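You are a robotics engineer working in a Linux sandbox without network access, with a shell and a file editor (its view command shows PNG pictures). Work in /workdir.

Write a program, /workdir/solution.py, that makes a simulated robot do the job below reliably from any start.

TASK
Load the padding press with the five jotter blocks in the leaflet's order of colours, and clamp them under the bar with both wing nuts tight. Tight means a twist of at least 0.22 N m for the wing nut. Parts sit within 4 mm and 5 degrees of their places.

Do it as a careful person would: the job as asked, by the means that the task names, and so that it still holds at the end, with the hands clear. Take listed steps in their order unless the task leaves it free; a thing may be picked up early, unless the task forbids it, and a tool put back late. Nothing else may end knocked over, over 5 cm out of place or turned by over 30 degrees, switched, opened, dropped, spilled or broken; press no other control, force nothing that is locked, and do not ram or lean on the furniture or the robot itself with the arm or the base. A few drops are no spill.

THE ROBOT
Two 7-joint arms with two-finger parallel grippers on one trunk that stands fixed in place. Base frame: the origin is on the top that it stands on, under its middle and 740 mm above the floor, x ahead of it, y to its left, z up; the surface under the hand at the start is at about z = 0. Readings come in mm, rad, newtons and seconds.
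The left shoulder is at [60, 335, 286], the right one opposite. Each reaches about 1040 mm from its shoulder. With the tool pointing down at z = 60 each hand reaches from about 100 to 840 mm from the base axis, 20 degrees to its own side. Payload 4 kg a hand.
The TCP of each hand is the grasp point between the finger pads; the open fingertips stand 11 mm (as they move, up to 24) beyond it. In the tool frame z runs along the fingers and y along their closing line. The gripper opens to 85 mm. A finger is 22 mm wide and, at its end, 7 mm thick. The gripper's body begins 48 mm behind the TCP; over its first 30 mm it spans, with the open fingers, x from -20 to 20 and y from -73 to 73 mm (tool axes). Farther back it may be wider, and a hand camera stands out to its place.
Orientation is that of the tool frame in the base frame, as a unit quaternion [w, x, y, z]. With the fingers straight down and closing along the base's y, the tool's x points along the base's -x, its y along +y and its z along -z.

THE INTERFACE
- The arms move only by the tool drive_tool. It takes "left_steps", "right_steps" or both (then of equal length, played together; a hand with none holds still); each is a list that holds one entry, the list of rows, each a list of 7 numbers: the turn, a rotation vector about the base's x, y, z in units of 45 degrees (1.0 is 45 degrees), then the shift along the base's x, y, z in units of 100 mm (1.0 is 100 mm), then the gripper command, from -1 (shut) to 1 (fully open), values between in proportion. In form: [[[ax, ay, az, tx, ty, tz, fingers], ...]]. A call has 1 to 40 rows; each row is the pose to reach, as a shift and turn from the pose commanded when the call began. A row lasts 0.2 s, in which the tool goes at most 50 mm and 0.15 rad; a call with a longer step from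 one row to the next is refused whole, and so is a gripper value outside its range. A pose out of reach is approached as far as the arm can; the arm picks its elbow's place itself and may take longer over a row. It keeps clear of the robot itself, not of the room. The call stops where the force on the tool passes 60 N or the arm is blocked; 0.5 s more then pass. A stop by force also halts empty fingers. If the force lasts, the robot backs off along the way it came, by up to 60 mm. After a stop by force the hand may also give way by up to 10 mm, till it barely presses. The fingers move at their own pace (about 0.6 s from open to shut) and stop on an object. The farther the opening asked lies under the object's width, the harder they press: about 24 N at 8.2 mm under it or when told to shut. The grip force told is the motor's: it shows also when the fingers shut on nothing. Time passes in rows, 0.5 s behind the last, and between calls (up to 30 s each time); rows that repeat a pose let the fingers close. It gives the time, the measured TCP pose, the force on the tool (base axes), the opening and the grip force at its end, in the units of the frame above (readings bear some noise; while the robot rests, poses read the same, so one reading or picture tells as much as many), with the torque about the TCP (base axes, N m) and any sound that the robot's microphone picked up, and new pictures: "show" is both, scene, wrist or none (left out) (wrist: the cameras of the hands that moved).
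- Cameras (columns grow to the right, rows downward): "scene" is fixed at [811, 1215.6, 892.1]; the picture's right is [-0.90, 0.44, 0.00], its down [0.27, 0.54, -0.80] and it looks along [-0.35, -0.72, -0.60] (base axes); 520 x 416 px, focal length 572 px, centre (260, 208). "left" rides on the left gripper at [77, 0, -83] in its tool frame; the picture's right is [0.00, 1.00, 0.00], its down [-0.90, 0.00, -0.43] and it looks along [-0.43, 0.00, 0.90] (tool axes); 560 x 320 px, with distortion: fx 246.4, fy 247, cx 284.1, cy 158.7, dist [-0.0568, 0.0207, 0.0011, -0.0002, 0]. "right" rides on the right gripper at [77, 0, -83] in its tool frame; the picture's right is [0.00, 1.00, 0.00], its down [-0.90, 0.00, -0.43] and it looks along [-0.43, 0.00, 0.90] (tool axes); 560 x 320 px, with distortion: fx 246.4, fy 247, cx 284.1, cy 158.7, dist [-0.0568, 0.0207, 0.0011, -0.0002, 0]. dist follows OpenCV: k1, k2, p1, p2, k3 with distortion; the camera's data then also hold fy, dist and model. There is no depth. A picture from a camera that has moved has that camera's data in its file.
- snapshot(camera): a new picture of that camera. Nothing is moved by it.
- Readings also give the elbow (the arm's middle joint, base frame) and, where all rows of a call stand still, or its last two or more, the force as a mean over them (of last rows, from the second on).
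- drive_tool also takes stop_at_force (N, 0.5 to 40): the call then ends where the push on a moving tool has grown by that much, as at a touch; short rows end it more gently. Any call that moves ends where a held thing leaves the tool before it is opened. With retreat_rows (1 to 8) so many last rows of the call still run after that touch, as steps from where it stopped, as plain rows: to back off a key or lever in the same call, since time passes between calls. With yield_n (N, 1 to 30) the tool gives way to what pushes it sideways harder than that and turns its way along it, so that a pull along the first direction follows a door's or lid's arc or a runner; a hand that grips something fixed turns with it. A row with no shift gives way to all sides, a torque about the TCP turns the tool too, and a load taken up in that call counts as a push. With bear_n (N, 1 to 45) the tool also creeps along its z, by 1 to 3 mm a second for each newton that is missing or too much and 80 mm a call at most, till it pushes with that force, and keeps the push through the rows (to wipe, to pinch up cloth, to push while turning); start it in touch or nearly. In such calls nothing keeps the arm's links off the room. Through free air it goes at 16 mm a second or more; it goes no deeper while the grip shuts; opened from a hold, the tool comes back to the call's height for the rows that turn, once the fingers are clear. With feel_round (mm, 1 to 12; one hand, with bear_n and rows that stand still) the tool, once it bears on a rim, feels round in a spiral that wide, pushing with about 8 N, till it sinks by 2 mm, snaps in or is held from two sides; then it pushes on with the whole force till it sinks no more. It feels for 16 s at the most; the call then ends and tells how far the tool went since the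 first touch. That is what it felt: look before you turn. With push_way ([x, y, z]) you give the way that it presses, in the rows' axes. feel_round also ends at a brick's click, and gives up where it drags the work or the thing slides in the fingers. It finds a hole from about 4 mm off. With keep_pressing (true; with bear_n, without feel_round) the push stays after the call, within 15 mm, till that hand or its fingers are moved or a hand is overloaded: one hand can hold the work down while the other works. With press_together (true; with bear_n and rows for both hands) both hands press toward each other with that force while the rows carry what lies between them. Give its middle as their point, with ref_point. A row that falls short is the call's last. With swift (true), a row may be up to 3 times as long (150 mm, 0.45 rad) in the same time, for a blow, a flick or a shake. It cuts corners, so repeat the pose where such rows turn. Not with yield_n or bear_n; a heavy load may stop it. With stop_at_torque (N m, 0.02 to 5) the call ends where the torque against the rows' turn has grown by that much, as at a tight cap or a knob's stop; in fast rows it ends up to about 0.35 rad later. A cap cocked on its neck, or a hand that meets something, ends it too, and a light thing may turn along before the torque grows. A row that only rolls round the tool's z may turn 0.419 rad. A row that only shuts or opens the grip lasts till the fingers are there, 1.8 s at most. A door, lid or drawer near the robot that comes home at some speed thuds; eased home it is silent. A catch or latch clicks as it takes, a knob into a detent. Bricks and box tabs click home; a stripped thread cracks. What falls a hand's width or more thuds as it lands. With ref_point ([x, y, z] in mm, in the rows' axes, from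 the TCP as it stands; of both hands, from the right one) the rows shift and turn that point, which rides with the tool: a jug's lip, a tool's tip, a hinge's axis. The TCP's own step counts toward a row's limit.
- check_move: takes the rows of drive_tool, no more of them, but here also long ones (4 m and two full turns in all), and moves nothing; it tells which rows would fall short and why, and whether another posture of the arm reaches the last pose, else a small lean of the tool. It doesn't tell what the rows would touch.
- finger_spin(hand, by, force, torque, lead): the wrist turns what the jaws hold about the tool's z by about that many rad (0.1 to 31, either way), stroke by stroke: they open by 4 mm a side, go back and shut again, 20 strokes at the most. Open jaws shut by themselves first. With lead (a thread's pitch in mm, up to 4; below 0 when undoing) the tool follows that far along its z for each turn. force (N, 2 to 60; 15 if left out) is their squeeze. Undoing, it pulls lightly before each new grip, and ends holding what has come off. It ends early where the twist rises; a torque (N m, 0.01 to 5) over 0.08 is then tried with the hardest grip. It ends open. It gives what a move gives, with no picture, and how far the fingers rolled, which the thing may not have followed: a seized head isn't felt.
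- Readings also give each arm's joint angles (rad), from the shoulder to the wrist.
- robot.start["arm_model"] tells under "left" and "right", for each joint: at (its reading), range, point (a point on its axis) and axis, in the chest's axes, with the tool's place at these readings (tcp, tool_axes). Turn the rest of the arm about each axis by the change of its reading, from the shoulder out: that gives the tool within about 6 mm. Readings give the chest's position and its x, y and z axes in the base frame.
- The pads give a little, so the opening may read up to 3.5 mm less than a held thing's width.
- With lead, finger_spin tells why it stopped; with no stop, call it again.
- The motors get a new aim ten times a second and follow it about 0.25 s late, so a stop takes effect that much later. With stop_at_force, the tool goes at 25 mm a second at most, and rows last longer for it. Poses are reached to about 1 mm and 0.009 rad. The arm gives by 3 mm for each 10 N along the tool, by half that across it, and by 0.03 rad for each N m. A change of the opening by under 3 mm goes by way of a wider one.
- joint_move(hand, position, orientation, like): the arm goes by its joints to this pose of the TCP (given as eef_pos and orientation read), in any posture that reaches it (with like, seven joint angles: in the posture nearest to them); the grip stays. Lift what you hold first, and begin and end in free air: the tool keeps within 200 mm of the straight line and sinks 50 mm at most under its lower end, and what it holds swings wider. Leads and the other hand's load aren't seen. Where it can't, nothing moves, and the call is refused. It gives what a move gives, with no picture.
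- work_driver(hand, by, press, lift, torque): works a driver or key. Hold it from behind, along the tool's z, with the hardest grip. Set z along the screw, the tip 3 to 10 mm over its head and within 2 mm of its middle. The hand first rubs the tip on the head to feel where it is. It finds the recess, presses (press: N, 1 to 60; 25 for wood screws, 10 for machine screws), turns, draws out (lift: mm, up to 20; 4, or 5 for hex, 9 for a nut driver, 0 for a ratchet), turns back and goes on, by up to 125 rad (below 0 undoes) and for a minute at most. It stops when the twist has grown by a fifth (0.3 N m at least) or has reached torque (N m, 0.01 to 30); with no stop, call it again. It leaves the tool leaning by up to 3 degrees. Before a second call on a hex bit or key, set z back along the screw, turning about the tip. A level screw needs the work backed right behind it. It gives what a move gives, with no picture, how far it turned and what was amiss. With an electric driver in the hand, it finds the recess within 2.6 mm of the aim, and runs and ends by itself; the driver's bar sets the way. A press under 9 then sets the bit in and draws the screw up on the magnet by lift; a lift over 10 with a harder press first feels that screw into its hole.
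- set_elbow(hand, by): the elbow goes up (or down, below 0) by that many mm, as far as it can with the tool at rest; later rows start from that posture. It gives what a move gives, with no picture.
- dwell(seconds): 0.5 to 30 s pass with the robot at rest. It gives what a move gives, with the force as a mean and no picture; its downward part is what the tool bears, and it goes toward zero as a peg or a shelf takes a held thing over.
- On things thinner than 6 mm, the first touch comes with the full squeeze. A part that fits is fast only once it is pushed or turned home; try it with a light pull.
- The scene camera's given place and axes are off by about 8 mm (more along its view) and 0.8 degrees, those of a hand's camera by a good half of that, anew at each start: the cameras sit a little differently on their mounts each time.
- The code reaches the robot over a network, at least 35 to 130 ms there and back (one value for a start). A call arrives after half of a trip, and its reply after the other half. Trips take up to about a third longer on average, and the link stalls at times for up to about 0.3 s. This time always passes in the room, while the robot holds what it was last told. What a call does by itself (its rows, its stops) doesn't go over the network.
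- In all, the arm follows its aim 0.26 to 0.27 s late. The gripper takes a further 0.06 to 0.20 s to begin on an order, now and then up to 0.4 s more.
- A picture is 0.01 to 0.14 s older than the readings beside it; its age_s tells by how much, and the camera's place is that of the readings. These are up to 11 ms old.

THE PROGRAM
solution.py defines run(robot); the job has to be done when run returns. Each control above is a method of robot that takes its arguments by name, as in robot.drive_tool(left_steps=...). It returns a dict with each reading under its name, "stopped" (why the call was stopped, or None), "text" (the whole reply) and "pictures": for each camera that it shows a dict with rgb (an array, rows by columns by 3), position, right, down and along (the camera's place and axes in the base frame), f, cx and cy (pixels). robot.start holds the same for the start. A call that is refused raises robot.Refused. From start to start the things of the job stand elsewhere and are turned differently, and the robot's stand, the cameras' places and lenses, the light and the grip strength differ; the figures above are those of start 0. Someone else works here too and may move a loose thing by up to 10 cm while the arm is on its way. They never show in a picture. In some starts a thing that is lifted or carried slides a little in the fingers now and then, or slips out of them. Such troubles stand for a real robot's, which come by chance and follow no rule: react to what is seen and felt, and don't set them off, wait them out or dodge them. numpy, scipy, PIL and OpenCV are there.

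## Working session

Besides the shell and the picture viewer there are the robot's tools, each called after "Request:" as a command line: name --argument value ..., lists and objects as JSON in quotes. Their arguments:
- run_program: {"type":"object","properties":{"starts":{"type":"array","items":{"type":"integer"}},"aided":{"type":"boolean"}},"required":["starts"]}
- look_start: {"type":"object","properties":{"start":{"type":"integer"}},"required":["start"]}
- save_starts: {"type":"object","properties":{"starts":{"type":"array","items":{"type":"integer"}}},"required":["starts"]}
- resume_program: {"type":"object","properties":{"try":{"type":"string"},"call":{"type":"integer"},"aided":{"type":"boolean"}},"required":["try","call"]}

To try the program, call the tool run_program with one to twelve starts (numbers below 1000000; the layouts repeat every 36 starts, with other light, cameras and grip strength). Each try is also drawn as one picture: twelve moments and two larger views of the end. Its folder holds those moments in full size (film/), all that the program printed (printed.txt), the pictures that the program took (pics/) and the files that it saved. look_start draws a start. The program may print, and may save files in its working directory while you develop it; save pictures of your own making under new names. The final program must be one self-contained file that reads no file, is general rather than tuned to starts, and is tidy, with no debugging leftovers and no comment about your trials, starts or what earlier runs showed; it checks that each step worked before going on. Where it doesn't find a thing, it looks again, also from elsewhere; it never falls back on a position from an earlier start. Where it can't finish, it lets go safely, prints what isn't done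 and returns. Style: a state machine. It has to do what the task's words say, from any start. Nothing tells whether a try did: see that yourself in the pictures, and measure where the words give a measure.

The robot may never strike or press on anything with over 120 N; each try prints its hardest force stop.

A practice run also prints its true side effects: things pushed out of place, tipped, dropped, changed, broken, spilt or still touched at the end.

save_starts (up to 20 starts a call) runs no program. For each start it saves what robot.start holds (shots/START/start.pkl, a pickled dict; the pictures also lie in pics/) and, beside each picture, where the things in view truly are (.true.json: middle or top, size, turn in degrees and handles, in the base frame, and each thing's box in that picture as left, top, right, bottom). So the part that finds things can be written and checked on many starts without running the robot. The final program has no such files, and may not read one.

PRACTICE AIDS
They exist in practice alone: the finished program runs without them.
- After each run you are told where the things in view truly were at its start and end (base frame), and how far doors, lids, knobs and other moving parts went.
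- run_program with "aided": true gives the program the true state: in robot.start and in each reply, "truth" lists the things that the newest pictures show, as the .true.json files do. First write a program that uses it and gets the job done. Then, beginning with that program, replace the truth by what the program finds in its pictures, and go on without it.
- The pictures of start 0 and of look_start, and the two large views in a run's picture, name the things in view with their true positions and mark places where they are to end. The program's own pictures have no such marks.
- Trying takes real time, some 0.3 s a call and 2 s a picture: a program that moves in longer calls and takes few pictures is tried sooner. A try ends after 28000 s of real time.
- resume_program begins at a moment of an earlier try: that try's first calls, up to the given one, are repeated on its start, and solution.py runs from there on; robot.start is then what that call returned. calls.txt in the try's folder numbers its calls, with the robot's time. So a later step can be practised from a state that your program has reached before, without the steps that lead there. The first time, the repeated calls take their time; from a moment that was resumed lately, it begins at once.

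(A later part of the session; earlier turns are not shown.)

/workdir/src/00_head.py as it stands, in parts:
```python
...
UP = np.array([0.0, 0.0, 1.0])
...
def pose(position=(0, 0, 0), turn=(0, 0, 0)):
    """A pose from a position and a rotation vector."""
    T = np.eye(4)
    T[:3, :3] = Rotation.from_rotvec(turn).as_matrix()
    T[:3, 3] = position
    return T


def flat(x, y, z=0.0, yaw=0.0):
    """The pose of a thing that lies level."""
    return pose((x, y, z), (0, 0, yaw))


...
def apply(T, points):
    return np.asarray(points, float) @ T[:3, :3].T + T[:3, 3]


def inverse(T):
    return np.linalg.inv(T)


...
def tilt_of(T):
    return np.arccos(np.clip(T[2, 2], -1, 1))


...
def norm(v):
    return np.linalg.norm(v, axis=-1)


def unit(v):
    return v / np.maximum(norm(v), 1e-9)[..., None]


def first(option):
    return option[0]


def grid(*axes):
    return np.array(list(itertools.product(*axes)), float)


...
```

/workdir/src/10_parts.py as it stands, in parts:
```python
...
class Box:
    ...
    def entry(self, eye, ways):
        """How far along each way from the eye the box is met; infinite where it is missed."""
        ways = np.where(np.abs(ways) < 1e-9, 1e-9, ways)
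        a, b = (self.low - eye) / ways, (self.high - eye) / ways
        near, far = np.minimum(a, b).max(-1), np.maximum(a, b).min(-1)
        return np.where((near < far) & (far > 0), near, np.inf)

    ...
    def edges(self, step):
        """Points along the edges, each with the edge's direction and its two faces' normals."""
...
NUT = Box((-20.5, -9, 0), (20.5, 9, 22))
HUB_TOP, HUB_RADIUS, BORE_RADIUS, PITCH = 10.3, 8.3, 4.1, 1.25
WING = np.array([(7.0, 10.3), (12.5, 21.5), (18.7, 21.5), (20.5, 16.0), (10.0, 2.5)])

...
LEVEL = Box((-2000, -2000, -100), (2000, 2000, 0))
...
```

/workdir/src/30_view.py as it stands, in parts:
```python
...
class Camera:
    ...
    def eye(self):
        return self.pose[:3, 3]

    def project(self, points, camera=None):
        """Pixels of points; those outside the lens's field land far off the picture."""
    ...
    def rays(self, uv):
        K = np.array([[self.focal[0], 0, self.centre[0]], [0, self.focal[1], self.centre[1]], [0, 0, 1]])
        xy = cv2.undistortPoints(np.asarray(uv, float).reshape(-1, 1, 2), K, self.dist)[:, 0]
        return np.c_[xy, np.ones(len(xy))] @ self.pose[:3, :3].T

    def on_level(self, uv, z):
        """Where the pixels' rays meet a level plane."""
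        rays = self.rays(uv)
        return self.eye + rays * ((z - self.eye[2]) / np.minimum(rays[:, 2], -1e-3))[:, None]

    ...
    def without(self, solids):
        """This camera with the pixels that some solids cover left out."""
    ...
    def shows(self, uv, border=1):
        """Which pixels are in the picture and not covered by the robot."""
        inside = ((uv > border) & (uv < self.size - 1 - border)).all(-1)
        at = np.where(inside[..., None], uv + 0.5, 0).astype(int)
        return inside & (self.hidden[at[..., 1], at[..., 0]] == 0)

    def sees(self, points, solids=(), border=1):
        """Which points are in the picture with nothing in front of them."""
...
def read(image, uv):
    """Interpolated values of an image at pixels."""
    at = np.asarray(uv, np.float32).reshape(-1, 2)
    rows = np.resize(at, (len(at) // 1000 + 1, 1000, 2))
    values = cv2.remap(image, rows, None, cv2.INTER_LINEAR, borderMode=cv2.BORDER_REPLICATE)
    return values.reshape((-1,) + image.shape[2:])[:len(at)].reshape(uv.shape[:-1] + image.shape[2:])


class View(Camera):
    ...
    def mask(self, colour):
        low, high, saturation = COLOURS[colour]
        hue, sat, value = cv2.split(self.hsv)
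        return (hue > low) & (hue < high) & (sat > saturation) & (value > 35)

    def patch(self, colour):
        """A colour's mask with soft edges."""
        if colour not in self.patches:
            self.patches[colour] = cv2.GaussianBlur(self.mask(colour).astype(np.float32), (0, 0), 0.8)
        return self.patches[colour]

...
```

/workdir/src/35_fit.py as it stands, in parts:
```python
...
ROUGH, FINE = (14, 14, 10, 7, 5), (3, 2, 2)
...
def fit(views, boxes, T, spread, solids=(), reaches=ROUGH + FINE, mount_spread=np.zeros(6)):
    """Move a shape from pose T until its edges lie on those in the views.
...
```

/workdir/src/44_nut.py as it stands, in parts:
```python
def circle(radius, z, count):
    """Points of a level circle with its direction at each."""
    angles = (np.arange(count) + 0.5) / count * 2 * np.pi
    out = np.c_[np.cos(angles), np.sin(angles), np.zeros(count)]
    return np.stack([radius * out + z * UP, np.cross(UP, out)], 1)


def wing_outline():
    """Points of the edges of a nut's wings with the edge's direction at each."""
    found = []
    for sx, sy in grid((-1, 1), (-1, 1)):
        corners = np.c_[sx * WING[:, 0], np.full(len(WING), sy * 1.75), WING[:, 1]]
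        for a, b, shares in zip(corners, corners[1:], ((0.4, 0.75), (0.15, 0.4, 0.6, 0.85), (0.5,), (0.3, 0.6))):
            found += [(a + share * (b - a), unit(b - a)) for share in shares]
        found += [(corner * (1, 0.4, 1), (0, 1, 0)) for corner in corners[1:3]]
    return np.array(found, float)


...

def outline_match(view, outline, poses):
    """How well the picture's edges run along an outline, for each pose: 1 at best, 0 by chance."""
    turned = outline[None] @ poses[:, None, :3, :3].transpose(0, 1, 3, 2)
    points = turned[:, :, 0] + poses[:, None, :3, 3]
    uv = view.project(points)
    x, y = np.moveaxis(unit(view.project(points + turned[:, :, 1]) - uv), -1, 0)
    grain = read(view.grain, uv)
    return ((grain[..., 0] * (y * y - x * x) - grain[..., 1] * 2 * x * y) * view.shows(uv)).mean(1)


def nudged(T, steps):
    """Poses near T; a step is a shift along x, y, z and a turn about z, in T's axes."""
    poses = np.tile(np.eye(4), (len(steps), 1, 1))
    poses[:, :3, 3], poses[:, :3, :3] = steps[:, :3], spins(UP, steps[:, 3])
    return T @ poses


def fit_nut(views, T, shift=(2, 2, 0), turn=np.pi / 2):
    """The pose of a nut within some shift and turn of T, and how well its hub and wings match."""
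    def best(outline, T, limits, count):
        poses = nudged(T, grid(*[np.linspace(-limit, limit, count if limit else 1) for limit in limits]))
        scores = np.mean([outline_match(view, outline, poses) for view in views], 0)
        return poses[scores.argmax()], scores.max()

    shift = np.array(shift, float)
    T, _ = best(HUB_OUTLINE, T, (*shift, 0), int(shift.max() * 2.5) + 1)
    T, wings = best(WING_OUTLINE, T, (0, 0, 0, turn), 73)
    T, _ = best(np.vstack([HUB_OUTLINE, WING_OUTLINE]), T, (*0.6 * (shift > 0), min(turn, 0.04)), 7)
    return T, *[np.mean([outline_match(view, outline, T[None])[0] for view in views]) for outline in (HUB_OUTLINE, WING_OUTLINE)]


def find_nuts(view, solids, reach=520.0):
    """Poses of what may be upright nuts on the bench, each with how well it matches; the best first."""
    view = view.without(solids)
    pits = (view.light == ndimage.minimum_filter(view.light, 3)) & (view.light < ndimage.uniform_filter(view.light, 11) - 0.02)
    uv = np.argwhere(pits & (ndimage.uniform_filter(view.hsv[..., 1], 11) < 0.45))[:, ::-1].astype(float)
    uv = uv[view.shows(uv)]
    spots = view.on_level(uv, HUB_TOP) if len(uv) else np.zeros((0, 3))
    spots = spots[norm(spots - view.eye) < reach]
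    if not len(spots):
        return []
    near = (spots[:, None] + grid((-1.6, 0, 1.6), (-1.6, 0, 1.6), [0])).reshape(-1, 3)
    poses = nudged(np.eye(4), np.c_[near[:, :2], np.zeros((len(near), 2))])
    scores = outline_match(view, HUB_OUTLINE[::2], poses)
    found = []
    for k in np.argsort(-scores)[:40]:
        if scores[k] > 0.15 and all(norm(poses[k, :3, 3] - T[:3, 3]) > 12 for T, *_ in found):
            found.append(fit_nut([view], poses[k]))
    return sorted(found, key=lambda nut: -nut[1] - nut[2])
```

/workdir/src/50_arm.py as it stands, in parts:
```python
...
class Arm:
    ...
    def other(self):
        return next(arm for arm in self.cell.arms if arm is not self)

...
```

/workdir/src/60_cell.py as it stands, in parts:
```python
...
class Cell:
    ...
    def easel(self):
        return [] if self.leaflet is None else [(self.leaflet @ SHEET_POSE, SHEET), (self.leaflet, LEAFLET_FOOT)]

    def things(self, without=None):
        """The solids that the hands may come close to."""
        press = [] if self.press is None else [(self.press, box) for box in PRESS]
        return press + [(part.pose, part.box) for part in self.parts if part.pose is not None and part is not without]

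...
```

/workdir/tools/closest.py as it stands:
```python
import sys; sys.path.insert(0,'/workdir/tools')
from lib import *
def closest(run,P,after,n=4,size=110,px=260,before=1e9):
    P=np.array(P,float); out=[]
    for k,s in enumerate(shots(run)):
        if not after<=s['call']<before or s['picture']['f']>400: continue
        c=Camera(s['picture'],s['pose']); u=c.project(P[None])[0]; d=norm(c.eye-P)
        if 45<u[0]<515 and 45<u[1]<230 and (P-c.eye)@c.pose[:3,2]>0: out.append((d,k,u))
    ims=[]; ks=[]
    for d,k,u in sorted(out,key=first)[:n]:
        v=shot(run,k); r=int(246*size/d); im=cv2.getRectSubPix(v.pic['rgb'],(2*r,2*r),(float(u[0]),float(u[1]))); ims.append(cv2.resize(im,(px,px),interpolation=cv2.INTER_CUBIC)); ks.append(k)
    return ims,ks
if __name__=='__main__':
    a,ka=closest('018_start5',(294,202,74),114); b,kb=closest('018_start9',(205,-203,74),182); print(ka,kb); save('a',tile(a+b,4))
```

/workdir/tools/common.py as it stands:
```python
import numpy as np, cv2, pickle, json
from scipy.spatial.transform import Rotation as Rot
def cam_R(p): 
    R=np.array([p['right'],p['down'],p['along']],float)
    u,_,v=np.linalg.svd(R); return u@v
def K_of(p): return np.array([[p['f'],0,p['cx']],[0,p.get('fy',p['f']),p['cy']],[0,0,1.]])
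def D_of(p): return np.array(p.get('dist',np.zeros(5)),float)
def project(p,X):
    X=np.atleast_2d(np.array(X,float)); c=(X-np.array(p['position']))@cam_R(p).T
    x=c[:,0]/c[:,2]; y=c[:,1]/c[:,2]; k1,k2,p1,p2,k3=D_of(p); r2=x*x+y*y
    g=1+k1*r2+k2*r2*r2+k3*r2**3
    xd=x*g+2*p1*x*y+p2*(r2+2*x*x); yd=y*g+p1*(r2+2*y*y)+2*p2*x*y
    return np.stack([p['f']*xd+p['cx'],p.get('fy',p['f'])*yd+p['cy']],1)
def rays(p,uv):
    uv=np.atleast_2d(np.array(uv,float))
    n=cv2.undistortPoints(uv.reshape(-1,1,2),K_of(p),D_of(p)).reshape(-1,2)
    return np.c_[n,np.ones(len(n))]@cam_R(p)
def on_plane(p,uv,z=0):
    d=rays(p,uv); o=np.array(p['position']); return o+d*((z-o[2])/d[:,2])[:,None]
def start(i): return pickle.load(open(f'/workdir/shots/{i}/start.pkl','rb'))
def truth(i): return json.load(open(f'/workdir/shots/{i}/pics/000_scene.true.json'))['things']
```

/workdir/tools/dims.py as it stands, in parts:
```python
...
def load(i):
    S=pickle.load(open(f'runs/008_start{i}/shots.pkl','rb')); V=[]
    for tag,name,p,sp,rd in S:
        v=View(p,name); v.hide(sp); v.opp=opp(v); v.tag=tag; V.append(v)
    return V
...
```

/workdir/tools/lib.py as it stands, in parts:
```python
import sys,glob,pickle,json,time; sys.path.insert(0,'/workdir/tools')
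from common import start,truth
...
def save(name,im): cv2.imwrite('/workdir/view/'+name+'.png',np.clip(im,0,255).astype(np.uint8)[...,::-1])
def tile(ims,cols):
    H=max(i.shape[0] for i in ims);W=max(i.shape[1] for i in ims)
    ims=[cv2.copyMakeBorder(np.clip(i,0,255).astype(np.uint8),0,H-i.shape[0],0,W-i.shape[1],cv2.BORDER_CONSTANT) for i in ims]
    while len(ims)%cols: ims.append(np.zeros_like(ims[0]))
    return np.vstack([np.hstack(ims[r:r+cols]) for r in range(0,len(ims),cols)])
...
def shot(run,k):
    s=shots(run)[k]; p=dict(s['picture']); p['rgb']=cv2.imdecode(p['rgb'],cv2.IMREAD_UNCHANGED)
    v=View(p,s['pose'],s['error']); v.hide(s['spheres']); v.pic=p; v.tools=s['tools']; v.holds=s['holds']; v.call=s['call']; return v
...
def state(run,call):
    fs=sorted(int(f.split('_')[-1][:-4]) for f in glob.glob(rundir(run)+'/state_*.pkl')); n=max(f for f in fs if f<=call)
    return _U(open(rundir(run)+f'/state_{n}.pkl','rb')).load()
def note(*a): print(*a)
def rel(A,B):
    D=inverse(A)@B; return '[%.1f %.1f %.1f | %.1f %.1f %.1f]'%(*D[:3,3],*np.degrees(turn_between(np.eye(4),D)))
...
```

View /workdir/view/a.png

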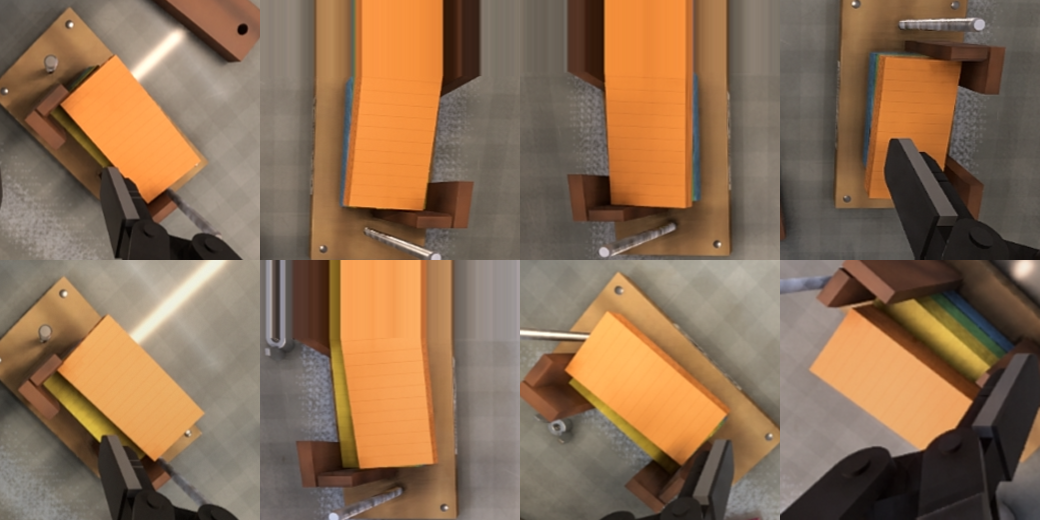

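```bash
cd /workdir && grep -H '^calib' runs/018_start*/log.txt | cut -d_ -f2- | sed 's/.log.txt:calib//' | cut -c1-130 | awk '$(NF-1)<0.8'; grep -H -B1 'does not lie' runs/018_start*/log.txt | grep refined | cut -d_ -f2- | sed 's/.log.txt//'; grep -B5 'do not get down' runs/018_start11/log.txt | cut -c1-200; python3 -c "
import json; d=json.load(open('shots/0/pics/000_scene.true.json')); print(d.keys()); print(d['things'][0])"; grep -h 'STROKE.*twist 0.[23]' runs/018_start{4,6,7,8}/log.txt
```

```text
start11 left [300.6 211.2 0.0 | -0.0 -0.0 -135.2] [-7.6 3.4 0.7 | 0.8 -0.1 0.3] 0.25 345
start25 left [293.7 40.2 0.0 | -0.0 -0.0 -178.7] [-2.2 1.8 -5.8 | -0.3 -0.2 0.0] 0.24 320
start6 left [34.6 110.4 0.0 | 0.0 0.0 134.7] [-4.5 -5.5 -9.3 | -0.6 0.6 0.3] 0.27 334
start6 left [19.1 115.8 0.0 | 0.0 0.0 140.1] [-4.1 -3.9 -3.0 | 0.3 0.4 0.3] 0.19 222
start10-refined [0.7 1.7 0.0 | 0.0 0.0 -1.0] 0.11 10
start11-refined [-0.3 -0.0 0.0 | 0.0 0.0 1.3] 0.05 4
start20-refined [1.0 -1.5 0.0 | 0.0 0.0 15.3] 0.14 0.06
start24-refined [-0.9 -2.4 0.0 | 0.0 0.0 0.9] 0.31 27
start25-refined [2.2 -5.3 0.0 | 0.0 0.0 -0.3] 0.56 49
start25-refined [0.6 0.0 0.0 | 0.0 0.0 -1.2] 0.42 0.39
start4-refined [-0.0 0.7 0.0 | 0.0 0.0 -0.4] 0.21 18
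start6-refined [0.2 -0.7 0.0 | 0.0 0.0 -0.2] 0.09 8
start7-refined [-2.9 -4.5 0.0 | 0.0 0.0 0.2] 0.34 30
start8-refined [1.0 1.4 0.0 | 0.0 0.0 -0.8] 0.39 34
  #133 292.1 drive l [326.9 564.8  55.3] F [-0.6 -0.2 -0.3] M [0.01 0.01 0.02] w 69.1   
  #134 picture 43
refined [0.0 -0.1 0.0 | 0.0 0.0 0.1] 1.00 88
  #135 293.2 drive l [326.7 565.9  43. ] F [ 0.3  0.  -0.2] M [ 0.02 -0.03 -0.01] w 69.1   
  #136 295.2 drive l [326.8 570.2  22.1] F [-0.3  0.  -0.4] M [0.   0.02 0.  ] w 69.1   
SETBACK the fingers do not get down beside the yellow block
dict_keys(['time_s', 'things'])
{'name': 'jotter block', 'centre': [513.0, 239.0, 8.0], 'size': [110.0, 55.0, 16.0], 'yaw': -83.0, 'tilt': 0, 'foot_top_z': [0.0, 16.0], 'box': [172, 226, 215, 266]}
STROKE 80.0 h 114.90 done 2.09 twist 0.20 borne 0.00 [2.04 2.09]
STROKE -80.0 h 115.36 done 2.93 twist 0.35 borne 0.06 [2.91 2.93]
STROKE 80.0 h 114.82 done 0.80 twist 0.35 borne 0.00 [0.78 0.8 ]
STROKE -80.0 h 115.37 done 0.49 twist 0.35 borne 0.11 [0.48 0.49]
STROKE 80.0 h 114.81 done 0.52 twist 0.35 borne 0.00 [0.49 0.52]
STROKE -80.0 h 115.36 done 0.49 twist 0.35 borne 0.03 [0.49 0.49]
STROKE 80.0 h 113.54 done 2.79 twist 0.20 borne 0.00 [2.71 2.79]
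STROKE -80.0 h 115.13 done 2.55 twist 0.35 borne 0.05 [2.53 2.55]
STROKE 80.0 h 113.31 done 1.11 twist 0.35 borne 0.05 [1.1  1.11]
STROKE -80.0 h 115.13 done 0.57 twist 0.35 borne 0.11 [0.57 0.57]
STROKE 80.0 h 113.31 done 0.54 twist 0.35 borne 0.04 [0.53 0.54]
STROKE -80.0 h 114.92 done 0.99 twist 0.20 borne 0.00 [0.9  0.99]
STROKE 80.0 h 115.33 done 0.48 twist 0.35 borne 0.04 [0.46 0.48]
STROKE -80.0 h 114.88 done 0.66 twist 0.35 borne 0.00 [0.59 0.66]
STROKE 80.0 h 115.33 done 0.51 twist 0.35 borne 0.06 [0.47 0.51]
STROKE -80.0 h 114.74 done 2.90 twist 0.20 borne 0.07 [2.84 2.9 ]
STROKE 80.0 h 114.05 done 2.74 twist 0.35 borne 0.14 [2.74 2.74]
STROKE -80.0 h 114.73 done 0.55 twist 0.35 borne 0.05 [0.53 0.55]
STROKE 80.0 h 114.04 done 0.54 twist 0.35 borne 0.18 [0.54 0.54]
STROKE -80.0 h 114.73 done 0.50 twist 0.35 borne 0.14 [0.47 0.5 ]
```

```bash
cd /workdir && cat > /tmp/a.py <<'E'
import sys; sys.path.insert(0,'/workdir/tools')
from lib import *
run='018_start21'; ks=[88,112,101,115,109,84,90,75,103]; V=[shot(run,k) for k in ks]
def outline(side):
    c=np.c_[WING[:,0],np.full(5,1.75),WING[:,1]]; pts=[]
    for s in (-1,1):
        k=c*(s,1,1)
        for a,b in zip(k,k[1:]): pts+=[(a+t*(b-a),unit(b-a)) for t in (.2,.5,.8)]
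    rim=circle(HUB_RADIUS,HUB_TOP,16); rim=rim[rim[:,0,1]>2]
    return np.vstack([pts,circle(HUB_RADIUS,0,16),circle(BORE_RADIUS,0,12),rim])
O=outline(1); rng=np.random.default_rng(0)
def mk(X):
    P=np.tile(np.eye(4),(len(X),1,1)); P[:,:3,:3]=Rotation.from_euler('ZXY',X[:,3:6]).as_matrix(); P[:,:3,3]=X[:,:3]-P[:,:3,:3]@np.array([0,0,11.]); return P
X=np.c_[rng.normal((323,-226,8),(2,2,1),(4000,3)),np.radians(28)+np.pi*rng.integers(0,2,4000)+rng.normal(0,.1,4000),rng.normal(2.1,.1,4000),rng.normal(0,.05,4000)]
for s in (1,1,.7,.5,.4,.3,.2,.1):
    S=np.mean([outline_match(v,O,mk(X)) for v in V],0); X=X[np.argsort(-S)[:40]]; best=X[0]; X=np.vstack([X,np.repeat(X,30,0)+rng.normal(0,1,(1200,6))*s*np.array([1,1,1,.08,.08,.08])])
T=mk(best[None])[0]; print(best[:3],np.degrees(best[3:]),S.max(),[round(float(outline_match(v,O,T[None])[0]),2) for v in V]); print(T)
ims=[]
for v in V[:8]:
    u=v.project(apply(T,[(0,0,11)]))[0]; z=6; im=cv2.resize(cv2.getRectSubPix(np.clip((v.rgb-60)*1.9,0,255).astype(np.uint8),(50,50),(float(u[0]),float(u[1]))),None,fx=z,fy=z,interpolation=cv2.INTER_CUBIC)
    for p in v.project(apply(T,O[:,0])): cv2.circle(im,tuple(((p-u+25)*z).astype(int)),1,(255,0,0),-1)
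    ims.append(im)
# wing plane rectified
gx,gz=np.meshgrid(np.arange(-26,26,.125),np.arange(27,-5,-.125)); pts=apply(T,np.c_[gx.ravel(),np.full(gx.size,1.75),gz.ravel()])
R=np.mean([read(v.tones[...,0].copy(),v.project(pts)).reshape(gx.shape) for v in V],0); R=np.dstack([(R-R.min())/(R.max()-R.min())*255]*3).astype(np.uint8).copy()
for s in(-1,1): cv2.polylines(R,[np.c_[(s*WING[:,0]+26)*8,(27-WING[:,1])*8].astype(np.int32)],False,(255,0,0),1)
save('a',np.vstack([tile(ims,4),tile([R,np.zeros((256,784,3))],2)[:,:1200]]))
E
python3 /tmp/a.py
```

```text
[ 322.73 -225.88    7.95] [ 29.69 121.28  -2.38] 0.5046650855503879 [0.59, 0.53, 0.5, 0.47, 0.48, 0.52, 0.53, 0.46, 0.47]
[[   0.89    0.26    0.39  318.47]
 [   0.46   -0.45   -0.76 -217.5 ]
 [  -0.02    0.85   -0.52   13.66]
 [   0.      0.      0.      1.  ]]
```

View /workdir/view/a.png

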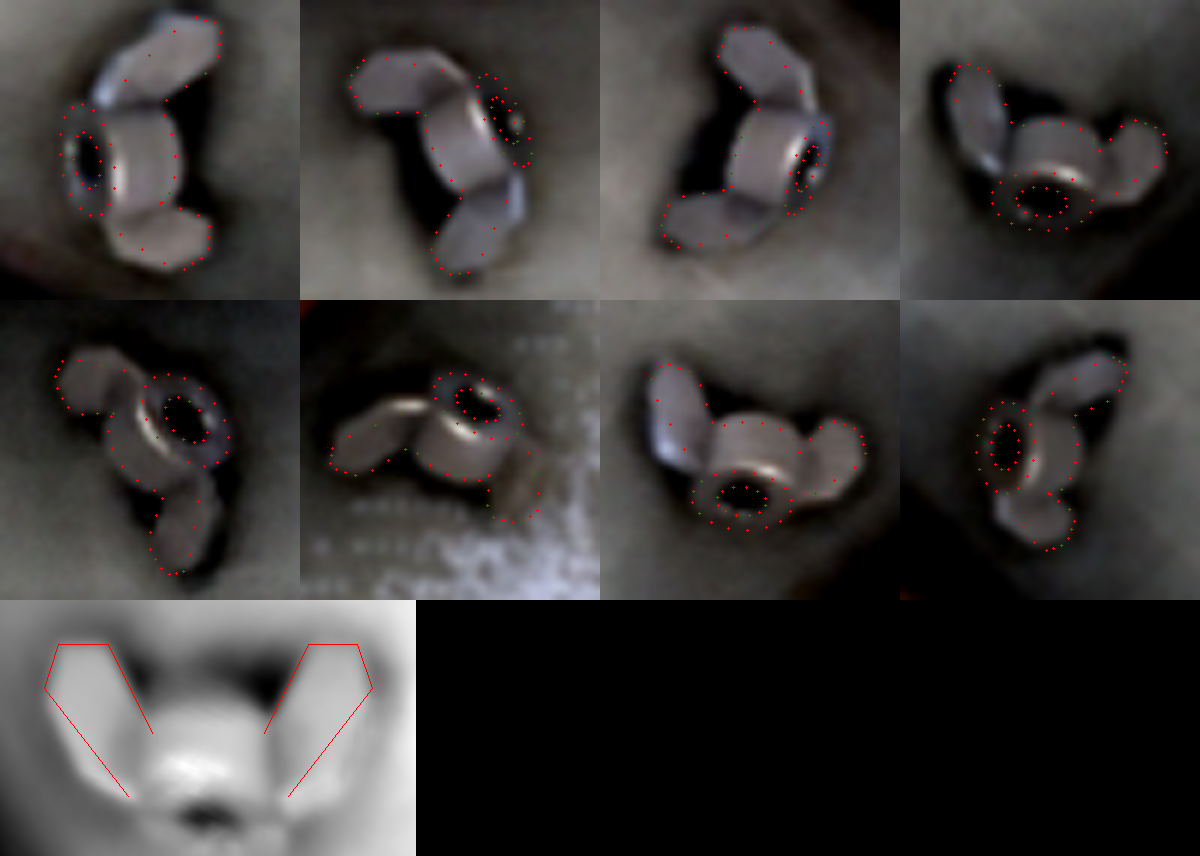

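```bash
cd /workdir && for d in runs/018_start* runs/017_start*; do awk -v d=${d##*_} '/^== /{st=$2; p=$7} /^in hand/{ if (p=="wing") {h=$0} else {s=$(NF-1); if (s<0.7) print d,st,p,$0}} /^engage/{print d, h, "|", $2,$3,$4,$5}' $d/log.txt; done | sed 's/in hand//; s/| -*0.0 -*0.0 -*0.0//' | cut -c1-100
```

```text
start10  [-0.4 0.0 0.0 ] 0.65 0.04 | 122.4 122.4 120.9 120.9
start10  [-0.8 0.0 0.0 ] 0.61 0.12 | 124.2 122.0 120.4 120.4
start11  [0.0 -0.0 0.0 ] 0.71 0.22 | 124.0 124.0 123.0 123.0
start11  [-0.4 0.0 0.0 ] 0.64 0.37 | 124.2 123.9 122.9 122.9
start20  [-1.0 0.0 0.0 ] 0.34 0.26 | 123.2 123.2 122.0 122.0
start20  [0.2 0.0 -0.0 ] 0.69 0.56 | 123.0 123.0 121.8 121.8
start21 put_down green  [-0.0 0.0 -1.1 | -0.0 -0.1 0.0] 0.09 4
start21  [0.2 0.0 0.0 ] 0.57 0.45 | 122.8 122.8 121.8 121.8
start24  [-1.2 0.0 0.0 ] 0.42 -0.00 | 123.0 123.0 121.4 121.4
start24  [-0.4 0.0 0.0 ] 0.72 0.49 | 122.6 122.6 121.1 121.1
start25  [-0.2 0.0 0.0 ] 0.65 0.52 | 122.9 122.9 122.0 122.0
start25  [-0.4 0.0 0.0 ] 0.64 0.60 | 123.1 123.1 122.1 122.1
start4  [-0.2 -0.0 0.0 ] 0.78 0.57 | 123.0 123.0 122.2 122.2
start4  [1.6 -0.0 0.0 ] 0.50 0.46 | 123.0 123.0 122.1 122.2
start6  [-0.4 0.0 0.0 ] 0.79 0.60 | 123.0 123.0 121.9 121.9
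start6  [1.2 0.0 -0.0 ] 0.38 0.08 | 122.2 122.2 121.0 121.0
start7 seat_slab bar  [1.3 -0.0 -0.7 | -0.0 0.6 0.0] 0.52 32
start7 seat_slab bar  [0.3 0.0 -0.3 | -0.0 -1.0 -0.0] 0.66 40
start7  [0.0 0.0 0.0 ] 0.59 0.61 | 122.8 122.8 122.2 122.2
start7  [0.0 0.0 0.0 ] 0.69 0.67 | 123.0 123.0 122.0 122.0
start8  [-0.4 0.0 0.0 ] 0.45 0.01 | 122.9 122.9 120.7 120.7
start8  [0.4 -0.0 0.0 ] 0.19 0.50 | 123.1 123.1 122.1 122.2
start0 seat_slab blue  [0.7 0.0 -1.4 | 0.0 -2.4 0.0] 0.58 31
start0 seat_slab bar  [0.6 0.0 -0.8 | -0.0 0.1 -0.0] 0.60 41
start0 seat_slab bar  [0.0 -0.0 -0.1 | -0.0 -0.1 -0.0] 0.63 43
start0  [0.2 0.0 0.0 ] 0.63 0.30 | 123.4 123.4 122.0 122.0
start0  [-0.2 0.0 0.0 ] 0.68 0.62 | 124.1 123.2 122.3 122.3
start1 seat_slab green  [-0.0 0.0 -1.0 | 0.0 1.4 -0.0] 0.69 24
start1  [1.0 0.0 -0.0 ] 0.42 0.32 | 123.1 123.1 121.6 121.7
start2  [-0.4 0.0 -0.0 ] 0.68 0.53 | 123.5 123.5 122.6 122.6
start2  [-1.2 0.0 0.0 ] 0.51 0.65 | 123.9 123.9 122.3 122.3
start3  [-0.2 0.0 0.0 ] 0.43 0.26 | 123.2 123.2 121.9 122.0
start3  [0.0 -0.0 0.0 ] 0.72 0.52 | 123.3 123.3 121.3 121.4
```

```bash
cd /workdir && python3 - <<'E'
s=open('src/10_parts.py').read()
s=s.replace("WING = np.array([(7.0, 10.3), (12.5, 21.5), (18.7, 21.5), (20.5, 16.0), (10.0, 2.5)])",
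"""WING = np.array([(8.3, 12.5), (12.5, 21.5), (18.7, 21.5), (20.5, 16.0), (16.0, 5.5), (9.0, 1.0)])
TOPPLED = pose((0, 0, 13.5), (np.radians(121), 0, 0))    # a nut that rests on its wing tips""")
open('src/10_parts.py','w').write(s)
s=open('src/44_nut.py').read()
a=s.index('def wing_outline'); b=s.index('def outline_match')
s=s[:a]+'''def wing_outline(faces, shares):
    """Points of the edges of a nut's wings, so far along each, with the edge's direction there."""
    found = []
    for side, face in grid((-1, 1), faces):
        corners = np.c_[side * WING[:, 0], np.full(len(WING), face * 1.75), WING[:, 1]]
        found += [(a + share * (b - a), unit(b - a)) for a, b, along in zip(corners, corners[1:], shares) for share in along]
    return np.array(found)


HUB_OUTLINE = np.vstack([circle(HUB_RADIUS, HUB_TOP, 24), circle(BORE_RADIUS, HUB_TOP, 16)])
WING_OUTLINE = np.vstack([wing_outline((-1, 1), [(0.3, 0.7), (0.15, 0.4, 0.6, 0.85), (0.5,), (0.3, 0.7)]),
                          [((x * side, y, 21.5), (0, 1, 0)) for x, side, y in grid(WING[1:3, 0], (-1, 1), (-0.7, 0.7))]])
UPRIGHT_OUTLINE = np.vstack([HUB_OUTLINE, WING_OUTLINE])
TOPPLED_OUTLINE = np.vstack([wing_outline([1], [(0.2, 0.5, 0.8), (0.3, 0.7), (0.3, 0.7), (0.2, 0.5, 0.8), (0.3, 0.7)]),
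                             circle(HUB_RADIUS, 0, 14), circle(BORE_RADIUS, 0, 12), circle(HUB_RADIUS, HUB_TOP, 16)[1:7]])


'''+s[b:]
s=s.replace("best(np.vstack([HUB_OUTLINE, WING_OUTLINE]), T,","best(UPRIGHT_OUTLINE, T,")
a=s.index('def find_nuts')
s=s[:a]+'''def pits(view):
    """The pixels of dark spots in grey surroundings, such as a nut's bore."""
    dark = (view.light == ndimage.minimum_filter(view.light, 3)) & (view.light < ndimage.uniform_filter(view.light, 11) - 0.02)
    uv = np.argwhere(dark & (ndimage.uniform_filter(view.hsv[..., 1], 11) < 0.45))[:, ::-1].astype(float)
    return np.vstack([uv[view.shows(uv)], view.centre])


def likeliest(view, outline, bores, attitudes, count):
    """The best few poses, apart from each other, that put a nut's bore near one of some points."""
    near = (bores[:, None] + grid((-1.6, 0, 1.6), (-1.6, 0, 1.6), [0])).reshape(-1, 3)
    poses = (nudged(np.eye(4), np.c_[near, np.zeros(len(near))])[:, None] @ attitudes).reshape(-1, 4, 4)
    scores = np.concatenate([outline_match(view, outline[::2], some) for some in np.array_split(poses, len(poses) // 9000 + 1)])
    found = []
    for k in np.argsort(-scores)[:20 * count]:
        if scores[k] > 0.15 and all(norm(poses[k, :3, 3] - T[:3, 3]) > 12 for T in found):
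            found.append(poses[k])
    return found[:count]


def find_nuts(view, solids, reach=520.0):
    """Poses of what may be upright nuts on the bench, each with how well it matches; the best first."""
    view = view.without(solids)
    bores = view.on_level(pits(view), HUB_TOP)
    guesses = likeliest(view, HUB_OUTLINE, bores[norm(bores - view.eye) < reach], flat(0, 0, -HUB_TOP)[None], 6)
    return sorted((fit_nut([view], T) for T in guesses), key=lambda nut: -nut[1] - nut[2])
'''
open('src/44_nut.py','w').write(s)
E
cat > src/46_stray.py <<'E'


# ---------------------------------------------------------------- finding a part that may lie anyhow

LOOKS_LIKE = {"orange": ("tan", "brown"), "brown": ("tan", "brown", "orange"), "yellow": ("tan",)}


def depths(solids, eye, ways):
    """How far along each way the bench and each solid is met."""
    return np.array([box.entry(apply(inverse(T), eye), ways @ T[:3, :3]) for T, box in [(np.eye(4), LEVEL)] + solids])


def jostled(poses, box, shift, rng):
    """Poses of a box that are moved and turned at random, by about as much as a shift."""
    size = shift * rng.uniform(0.2, 1.3, (len(poses), 1))
    turns = Rotation.from_rotvec(size * rng.normal(0, 1.3 / box.half[0], (len(poses), 3))).as_matrix()
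    change = np.tile(np.eye(4), (len(poses), 1, 1))
    change[:, :3, :3], change[:, :3, 3] = turns, size * rng.normal(0, 1, (len(poses), 3)) + box.middle - turns @ box.middle
    return poses @ change


def climb(score, poses, box, shifts, rng, kept):
    """Breed ever better poses from the best few, with ever smaller shifts; gives the last ones, the best first."""
    for shift in shifts:
        best = poses[np.argsort(-score(poses))[:kept]]
        poses = np.vstack([best, jostled(np.repeat(best, 12, 0), box, shift, rng)])
    return poses[np.argsort(-score(poses))]


class Patch:
    """Where a view shows a slab's colour, and how much of it the known solids leave unexplained."""

    def __init__(self, view, box, solids):
        self.view, self.box = view, box
        shape = view.hidden[::2, ::2].shape
        uv = 2 * np.argwhere(np.ones(shape))[:, ::-1] + 0.5
        met = depths(solids, view.eye, unit(view.rays(uv)))
        alike = np.array([False] + [other.colour in LOOKS_LIKE.get(box.colour, ()) for _, other in solids])
        depth, known = (cv2.resize(values.reshape(shape).astype(np.float32), view.hidden.shape[::-1])
                        for values in (np.minimum(met.min(0), 2000), alike[met.argmin(0)]))
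        self.depth, known = ndimage.minimum_filter(depth, 3), ndimage.maximum_filter(known, 5) > 0
        shown = (view.hidden == 0) & (self.depth < 700)
        self.strange = ndimage.binary_opening(view.mask(box.colour) & shown & ~known, np.ones((5, 5)))
        evidence = np.where(view.mask(box.colour), np.where(known, 0.3, 1.0), -1.2) * shown
        self.evidence = cv2.GaussianBlur(evidence.astype(np.float32), (0, 0), 1.5)
        self.points = box.middle + box.half * grid(np.linspace(-0.92, 0.92, 7), (-0.85, -0.3, 0.3, 0.85), (-0.6, 0.8))

    def guesses(self, count, rng):
        """Poses that lie behind unexplained pixels."""
        uv = np.argwhere(self.strange)[:, ::-1]
        if len(uv) < 150:
            return np.zeros((0, 4, 4))
        spots = self.view.on_level(rng.choice(uv, count), rng.uniform(-30, 125, count).clip(8))
        poses = nudged(np.eye(4), np.c_[spots - self.box.middle, rng.uniform(0, np.pi, count)])
        return jostled(poses, self.box, 12, rng)

    def match(self, poses):
        """How much of the colour the slab would cover, less what it would cover of other colours."""
        points = self.points @ poses[:, :3, :3].transpose(0, 2, 1) + poses[:, None, :3, 3]
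        uv, ways = self.view.project(points), points - self.view.eye
        shown = self.view.shows(uv) & (norm(ways) < read(self.depth, uv) + 6)
        way = ways.mean(1)
        area = np.abs(np.einsum("nij,ni->nj", poses[:, :3, :3], unit(way))) @ (self.box.half[2] / self.box.half)
        return (read(self.evidence, uv) * shown).mean(1) * area * np.minimum(280 / norm(way), 1.5) ** 2


def locate_slab(views, box, solids, rng):
    """A slab's pose in any attitude and whether the views leave no doubt of it; or None and False."""
    patches = [Patch(view, box, solids) for view in views]
    top = np.array([edge[:2] for edge in box.edges(11.0) if edge[0, 2] == box.high[2]])
    hull = np.vstack([box.corners(), box.edges(25.0)[:, 0]])

    def colour(poses):
        points = hull @ poses[:, :3, :3].transpose(0, 2, 1) + poses[:, None, :3, 3]
        lowest = points[..., 2].min(1)
        return sum(patch.match(poses) for patch in patches) - np.maximum(np.abs(lowest - 60) - 63, 0) / 20

    def colour_and_edges(poses):
        return colour(poses) + sum(outline_match(view, top, poses) for view in views)

    found = []
    for _ in range(4):
        poses = np.vstack([patch.guesses(700, rng) for patch in patches])
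        if not len(poses):
            return None, False
        poses = climb(colour, poses, box, (16, 13, 10, 8, 6, 4), rng, 40)
        T = climb(colour_and_edges, face_up(poses, box), box, (4, 4, 3, 2, 1.5, 1), rng, 30)[0]
        T, _, share, count = fit(views, [box], T, (6, 6, 6, 0.1, 0.1, 0.1), solids, FINE)
        found.append((colour_and_edges(T[None])[0], T, share, count))
    _, T, share, count = max(found, key=first)
    matches = np.sort([patch.match(T[None])[0] for patch in patches])
    note('located', rel(np.eye(4), T), '%.2f' % share, count, matches, np.array([f[0] for f in found]))  # dbg
    return T if matches[-1] > 0.12 else None, (matches > 0.12).sum() > 1 and share > 0.7 and count > 60


def face_up(poses, box):
    """A slab's poses, with whichever face is uppermost taken as its top."""
    return np.where(poses[:, 2, 2, None, None] < 0, poses @ pose(2 * box.middle, (np.pi, 0, 0)), poses)


def locate_nut(views, solids, rng):
    """A nut's pose, upright or toppled on any level, and whether the views leave no doubt of it; or None and False."""
    view, uv = views[-1], pits(views[-1])
    rests = []
    for level in {0.0} | {round(apply(T, box.high)[2]) for T, box in solids if box.colour}:
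        spots = view.on_level(uv, level + 12)
        ground = 300 - depths(solids, spots * (1, 1, 0) + 300 * UP, -UP).min(0)
        rests.append(spots[(np.abs(ground - level) < 2) & (norm(spots - view.eye) < 400) & view.sees(spots, solids)])
    bores, turns = np.vstack(rests), nudged(np.eye(4), grid([0], [0], [-12], np.radians(np.arange(0, 360, 7.5))))
    upright = [fit_nut([view], T)[0] for T in likeliest(view, HUB_OUTLINE, bores, turns[:1], 4)]
    toppled = likeliest(view, TOPPLED_OUTLINE, bores, turns @ TOPPLED, 6)
    found = [(0.0, None, 0)]
    for outline, guesses, usual in ((UPRIGHT_OUTLINE, upright, 0.62), (TOPPLED_OUTLINE, toppled, 0.55)):
        for T in guesses:
            middle = apply(T, [NUT.middle])
            near = [each for each in views if each.sees(middle, solids, 12)[0] and norm(middle[0] - each.eye) < 420] or [view]

            def score(poses):
                return np.mean([outline_match(each, outline, poses) for each in near], 0) / usual - 0.03 * np.abs(poses[:, 2, 3] - T[2, 3])

            T = climb(score, jostled(np.repeat(T[None], 150, 0), NUT, 1.5, rng), NUT, (1.2, 0.8, 0.5, 0.3), rng, 8)[0]
            found.append((score(T[None])[0], T, len(near)))
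    merit, T, count = max(found, key=lambda nut: nut[0] + 0.1 * (nut[2] > 1))
    note('located', T is not None and rel(np.eye(4), T), '%.2f' % merit, count, np.sort([f[0] for f in found])[-3:])  # dbg
    return T if merit > 0.6 else None, merit > 0.7 and count > 1
E
cat > tools/t_stray.py <<'E'
import sys; sys.path.insert(0,'/workdir/tools')
from closest import *
def case(run,P,after,n=8,before=1e9):
    _,ks=closest(run,P,after,n,before=before); job,_=state(run,after+3); c=job.cell; part=job.part
    solids=c.things(part); rng=np.random.default_rng(0); print(run,part.name,P,ks)
    for a,b in zip(ks,ks[1:]+ks[:1]):
        V=[shot(run,k).without(c.easel()) for k in (a,b)]; t=time.process_time(); print('  base %3.0f'%norm(V[0].eye-V[1].eye),end=' ')
        T,sure=locate_slab(V,part.box,solids,rng) if isinstance(part,Slab) else locate_nut(V,solids,rng)
        print('       ->',T is not None and apply(T,part.box.middle).round(1),T is not None and round(np.degrees(tilt_of(T))),sure,'%.1fs'%(time.process_time()-t))
if __name__=='__main__':
    case('018_start5',(294,202,74),114,5); case('018_start9',(205,-203,74),182,5); case('018_start21',(323,-226,8),262,12)
E
export OMP_NUM_THREADS=1 OPENBLAS_NUM_THREADS=1; timeout 550 python3 tools/t_stray.py 2>&1 | paste -sd' ' | sed 's/  base/\n/g; s/018_/\n018_/g; s/  */ /g'
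```

```text
018_start5 orange block (294, 202, 74) [34, 71, 76, 53, 66] 
 111 located [295.1 202.0 66.1 | 0.1 0.1 41.4] 0.85 108 [1.32 1.35] [3.76 3.76 3.93 3.76] -> [295.1 201.9 74.1] 0 True 2.4s 
 86 located [293.6 200.7 64.9 | -1.9 1.1 41.9] 0.67 80 [1.35 1.41] [3.78 3.71 3.78 3.66] -> [293.6 201. 72.9] 2 False 2.6s 
 36 located [294.2 200.7 63.3 | -2.6 1.2 41.2] 0.93 125 [1.03 1.39] [3.66 3.17 3.42 3.39] -> [294.2 201.1 71.3] 3 True 2.6s 
 277 located [295.8 200.5 62.4 | -3.8 2.2 41.6] 0.65 80 [0.6 1.02] [2.81 2.81 2.73 2.73] -> [295.9 201.1 70.4] 4 False 2.4s 
 107 located [283.5 183.9 82.7 | -17.8 1.9 46.7] 0.48 68 [0.67 1.58] [3.09 3.11 2.98 3.08] -> [282.7 186.2 90.3] 17 False 2.4s 
018_start9 orange block (205, -203, 74) [49, 63, 97, 60, 86] 
 158 located [205.0 -202.4 64.3 | 0.8 -0.9 93.3] 0.99 140 [1.23 1.23] [3.99 3.99 3.99 3.99] -> [ 205. -202.5 72.3] 1 True 2.7s 
 13 located [193.0 -186.0 85.1 | 7.3 10.5 91.4] 0.55 76 [1.4 1.54] [3.79 3.82 3.85 3.58] -> [ 194.5 -185.6 93. ] 11 False 2.6s 
 280 located [205.2 -201.9 65.1 | -0.2 0.1 93.3] 0.99 143 [0.74 1.36] [3.56 3.56 3.56 3.56] -> [ 205.2 -201.8 73.1] 0 True 2.5s 
 203 located [206.5 -202.2 66.2 | -0.0 -0.8 92.9] 1.00 108 [0.52 0.74] [2.39 2.39 2.39 2.39] -> [ 206.4 -202.3 74.2] 1 True 2.6s 
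 107 located [205.5 -203.0 66.3 | 0.3 0.8 93.7] 0.88 119 [0.51 1.24] [2.86 2.87 2.97 3.14] -> [ 205.6 -202.9 74.3] 1 True 2.6s 
018_start21 wing nut (323, -226, 8) [88, 112, 101, 96, 115, 109, 111, 84, 90, 77, 75, 97] 
 98 located [318.6 -217.7 13.5 | 117.5 31.5 15.1] 1.16 2 [0.83 0.83 1.16] -> [ 323. -226. 7.8] 121 True 5.5s 
 14 located [318.5 -217.8 13.8 | 121.2 20.7 20.3] 1.05 2 [0.93 0.95 1.05] -> [ 322.7 -226.1 8. ] 122 True 3.8s 
 2 located [318.5 -217.4 13.6 | 119.3 31.4 12.8] 0.96 2 [0.83 0.88 0.96] -> [ 322.5 -225.7 7.6] 123 True 3.1s 
 121 located [318.2 -217.7 13.4 | 118.3 29.9 17.3] 1.01 2 [0.91 0.93 1.01] -> [ 322.7 -226. 7.7] 121 True 2.5s 
 34 located [318.2 -217.9 13.8 | 122.1 35.0 10.9] 1.12 2 [0.86 0.86 1.12] -> [ 322. -225.8 7.2] 127 True 3.7s 
 0 located [318.3 -218.2 13.7 | 124.2 36.7 9.2] 1.18 2 [0.88 0.95 1.18] -> [ 321.9 -225.9 6.7] 129 True 4.0s 
 156 located [318.2 -217.2 13.5 | 116.4 21.1 19.7] 1.01 2 [0.74 0.83 1.01] -> [ 322.5 -226. 8.5] 117 True 5.3s 
 173 located [319.0 -217.7 13.2 | 118.8 28.5 13.6] 1.03 2 [0.64 0.78 1.03] -> [ 322.9 -226.2 7.4] 122 True 2.4s 
 12 located [318.6 -217.7 13.4 | 118.2 34.9 11.1] 1.11 2 [0.88 0.93 1.11] -> [ 322.7 -226.1 7.5] 123 True 3.5s 
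 14 located [318.6 -217.3 13.6 | 118.7 33.2 13.1] 1.11 2 [0.89 0.99 1.11] -> [ 322.7 -225.6 7.6] 123 True 2.4s 
 279 located [226.2 -637.4 13.6 | 57.7 -118.0 -67.1] 0.80 1 [0.74 0.75 0.8 ] -> [ 217.9 -632.3 8.5] 118 False 5.5s 
 244 located [318.3 -217.6 13.4 | 118.6 31.2 13.9] 0.97 2 [0.58 0.59 0.97] -> [ 322.5 -225.9 7.6] 122 True 3.1s
```

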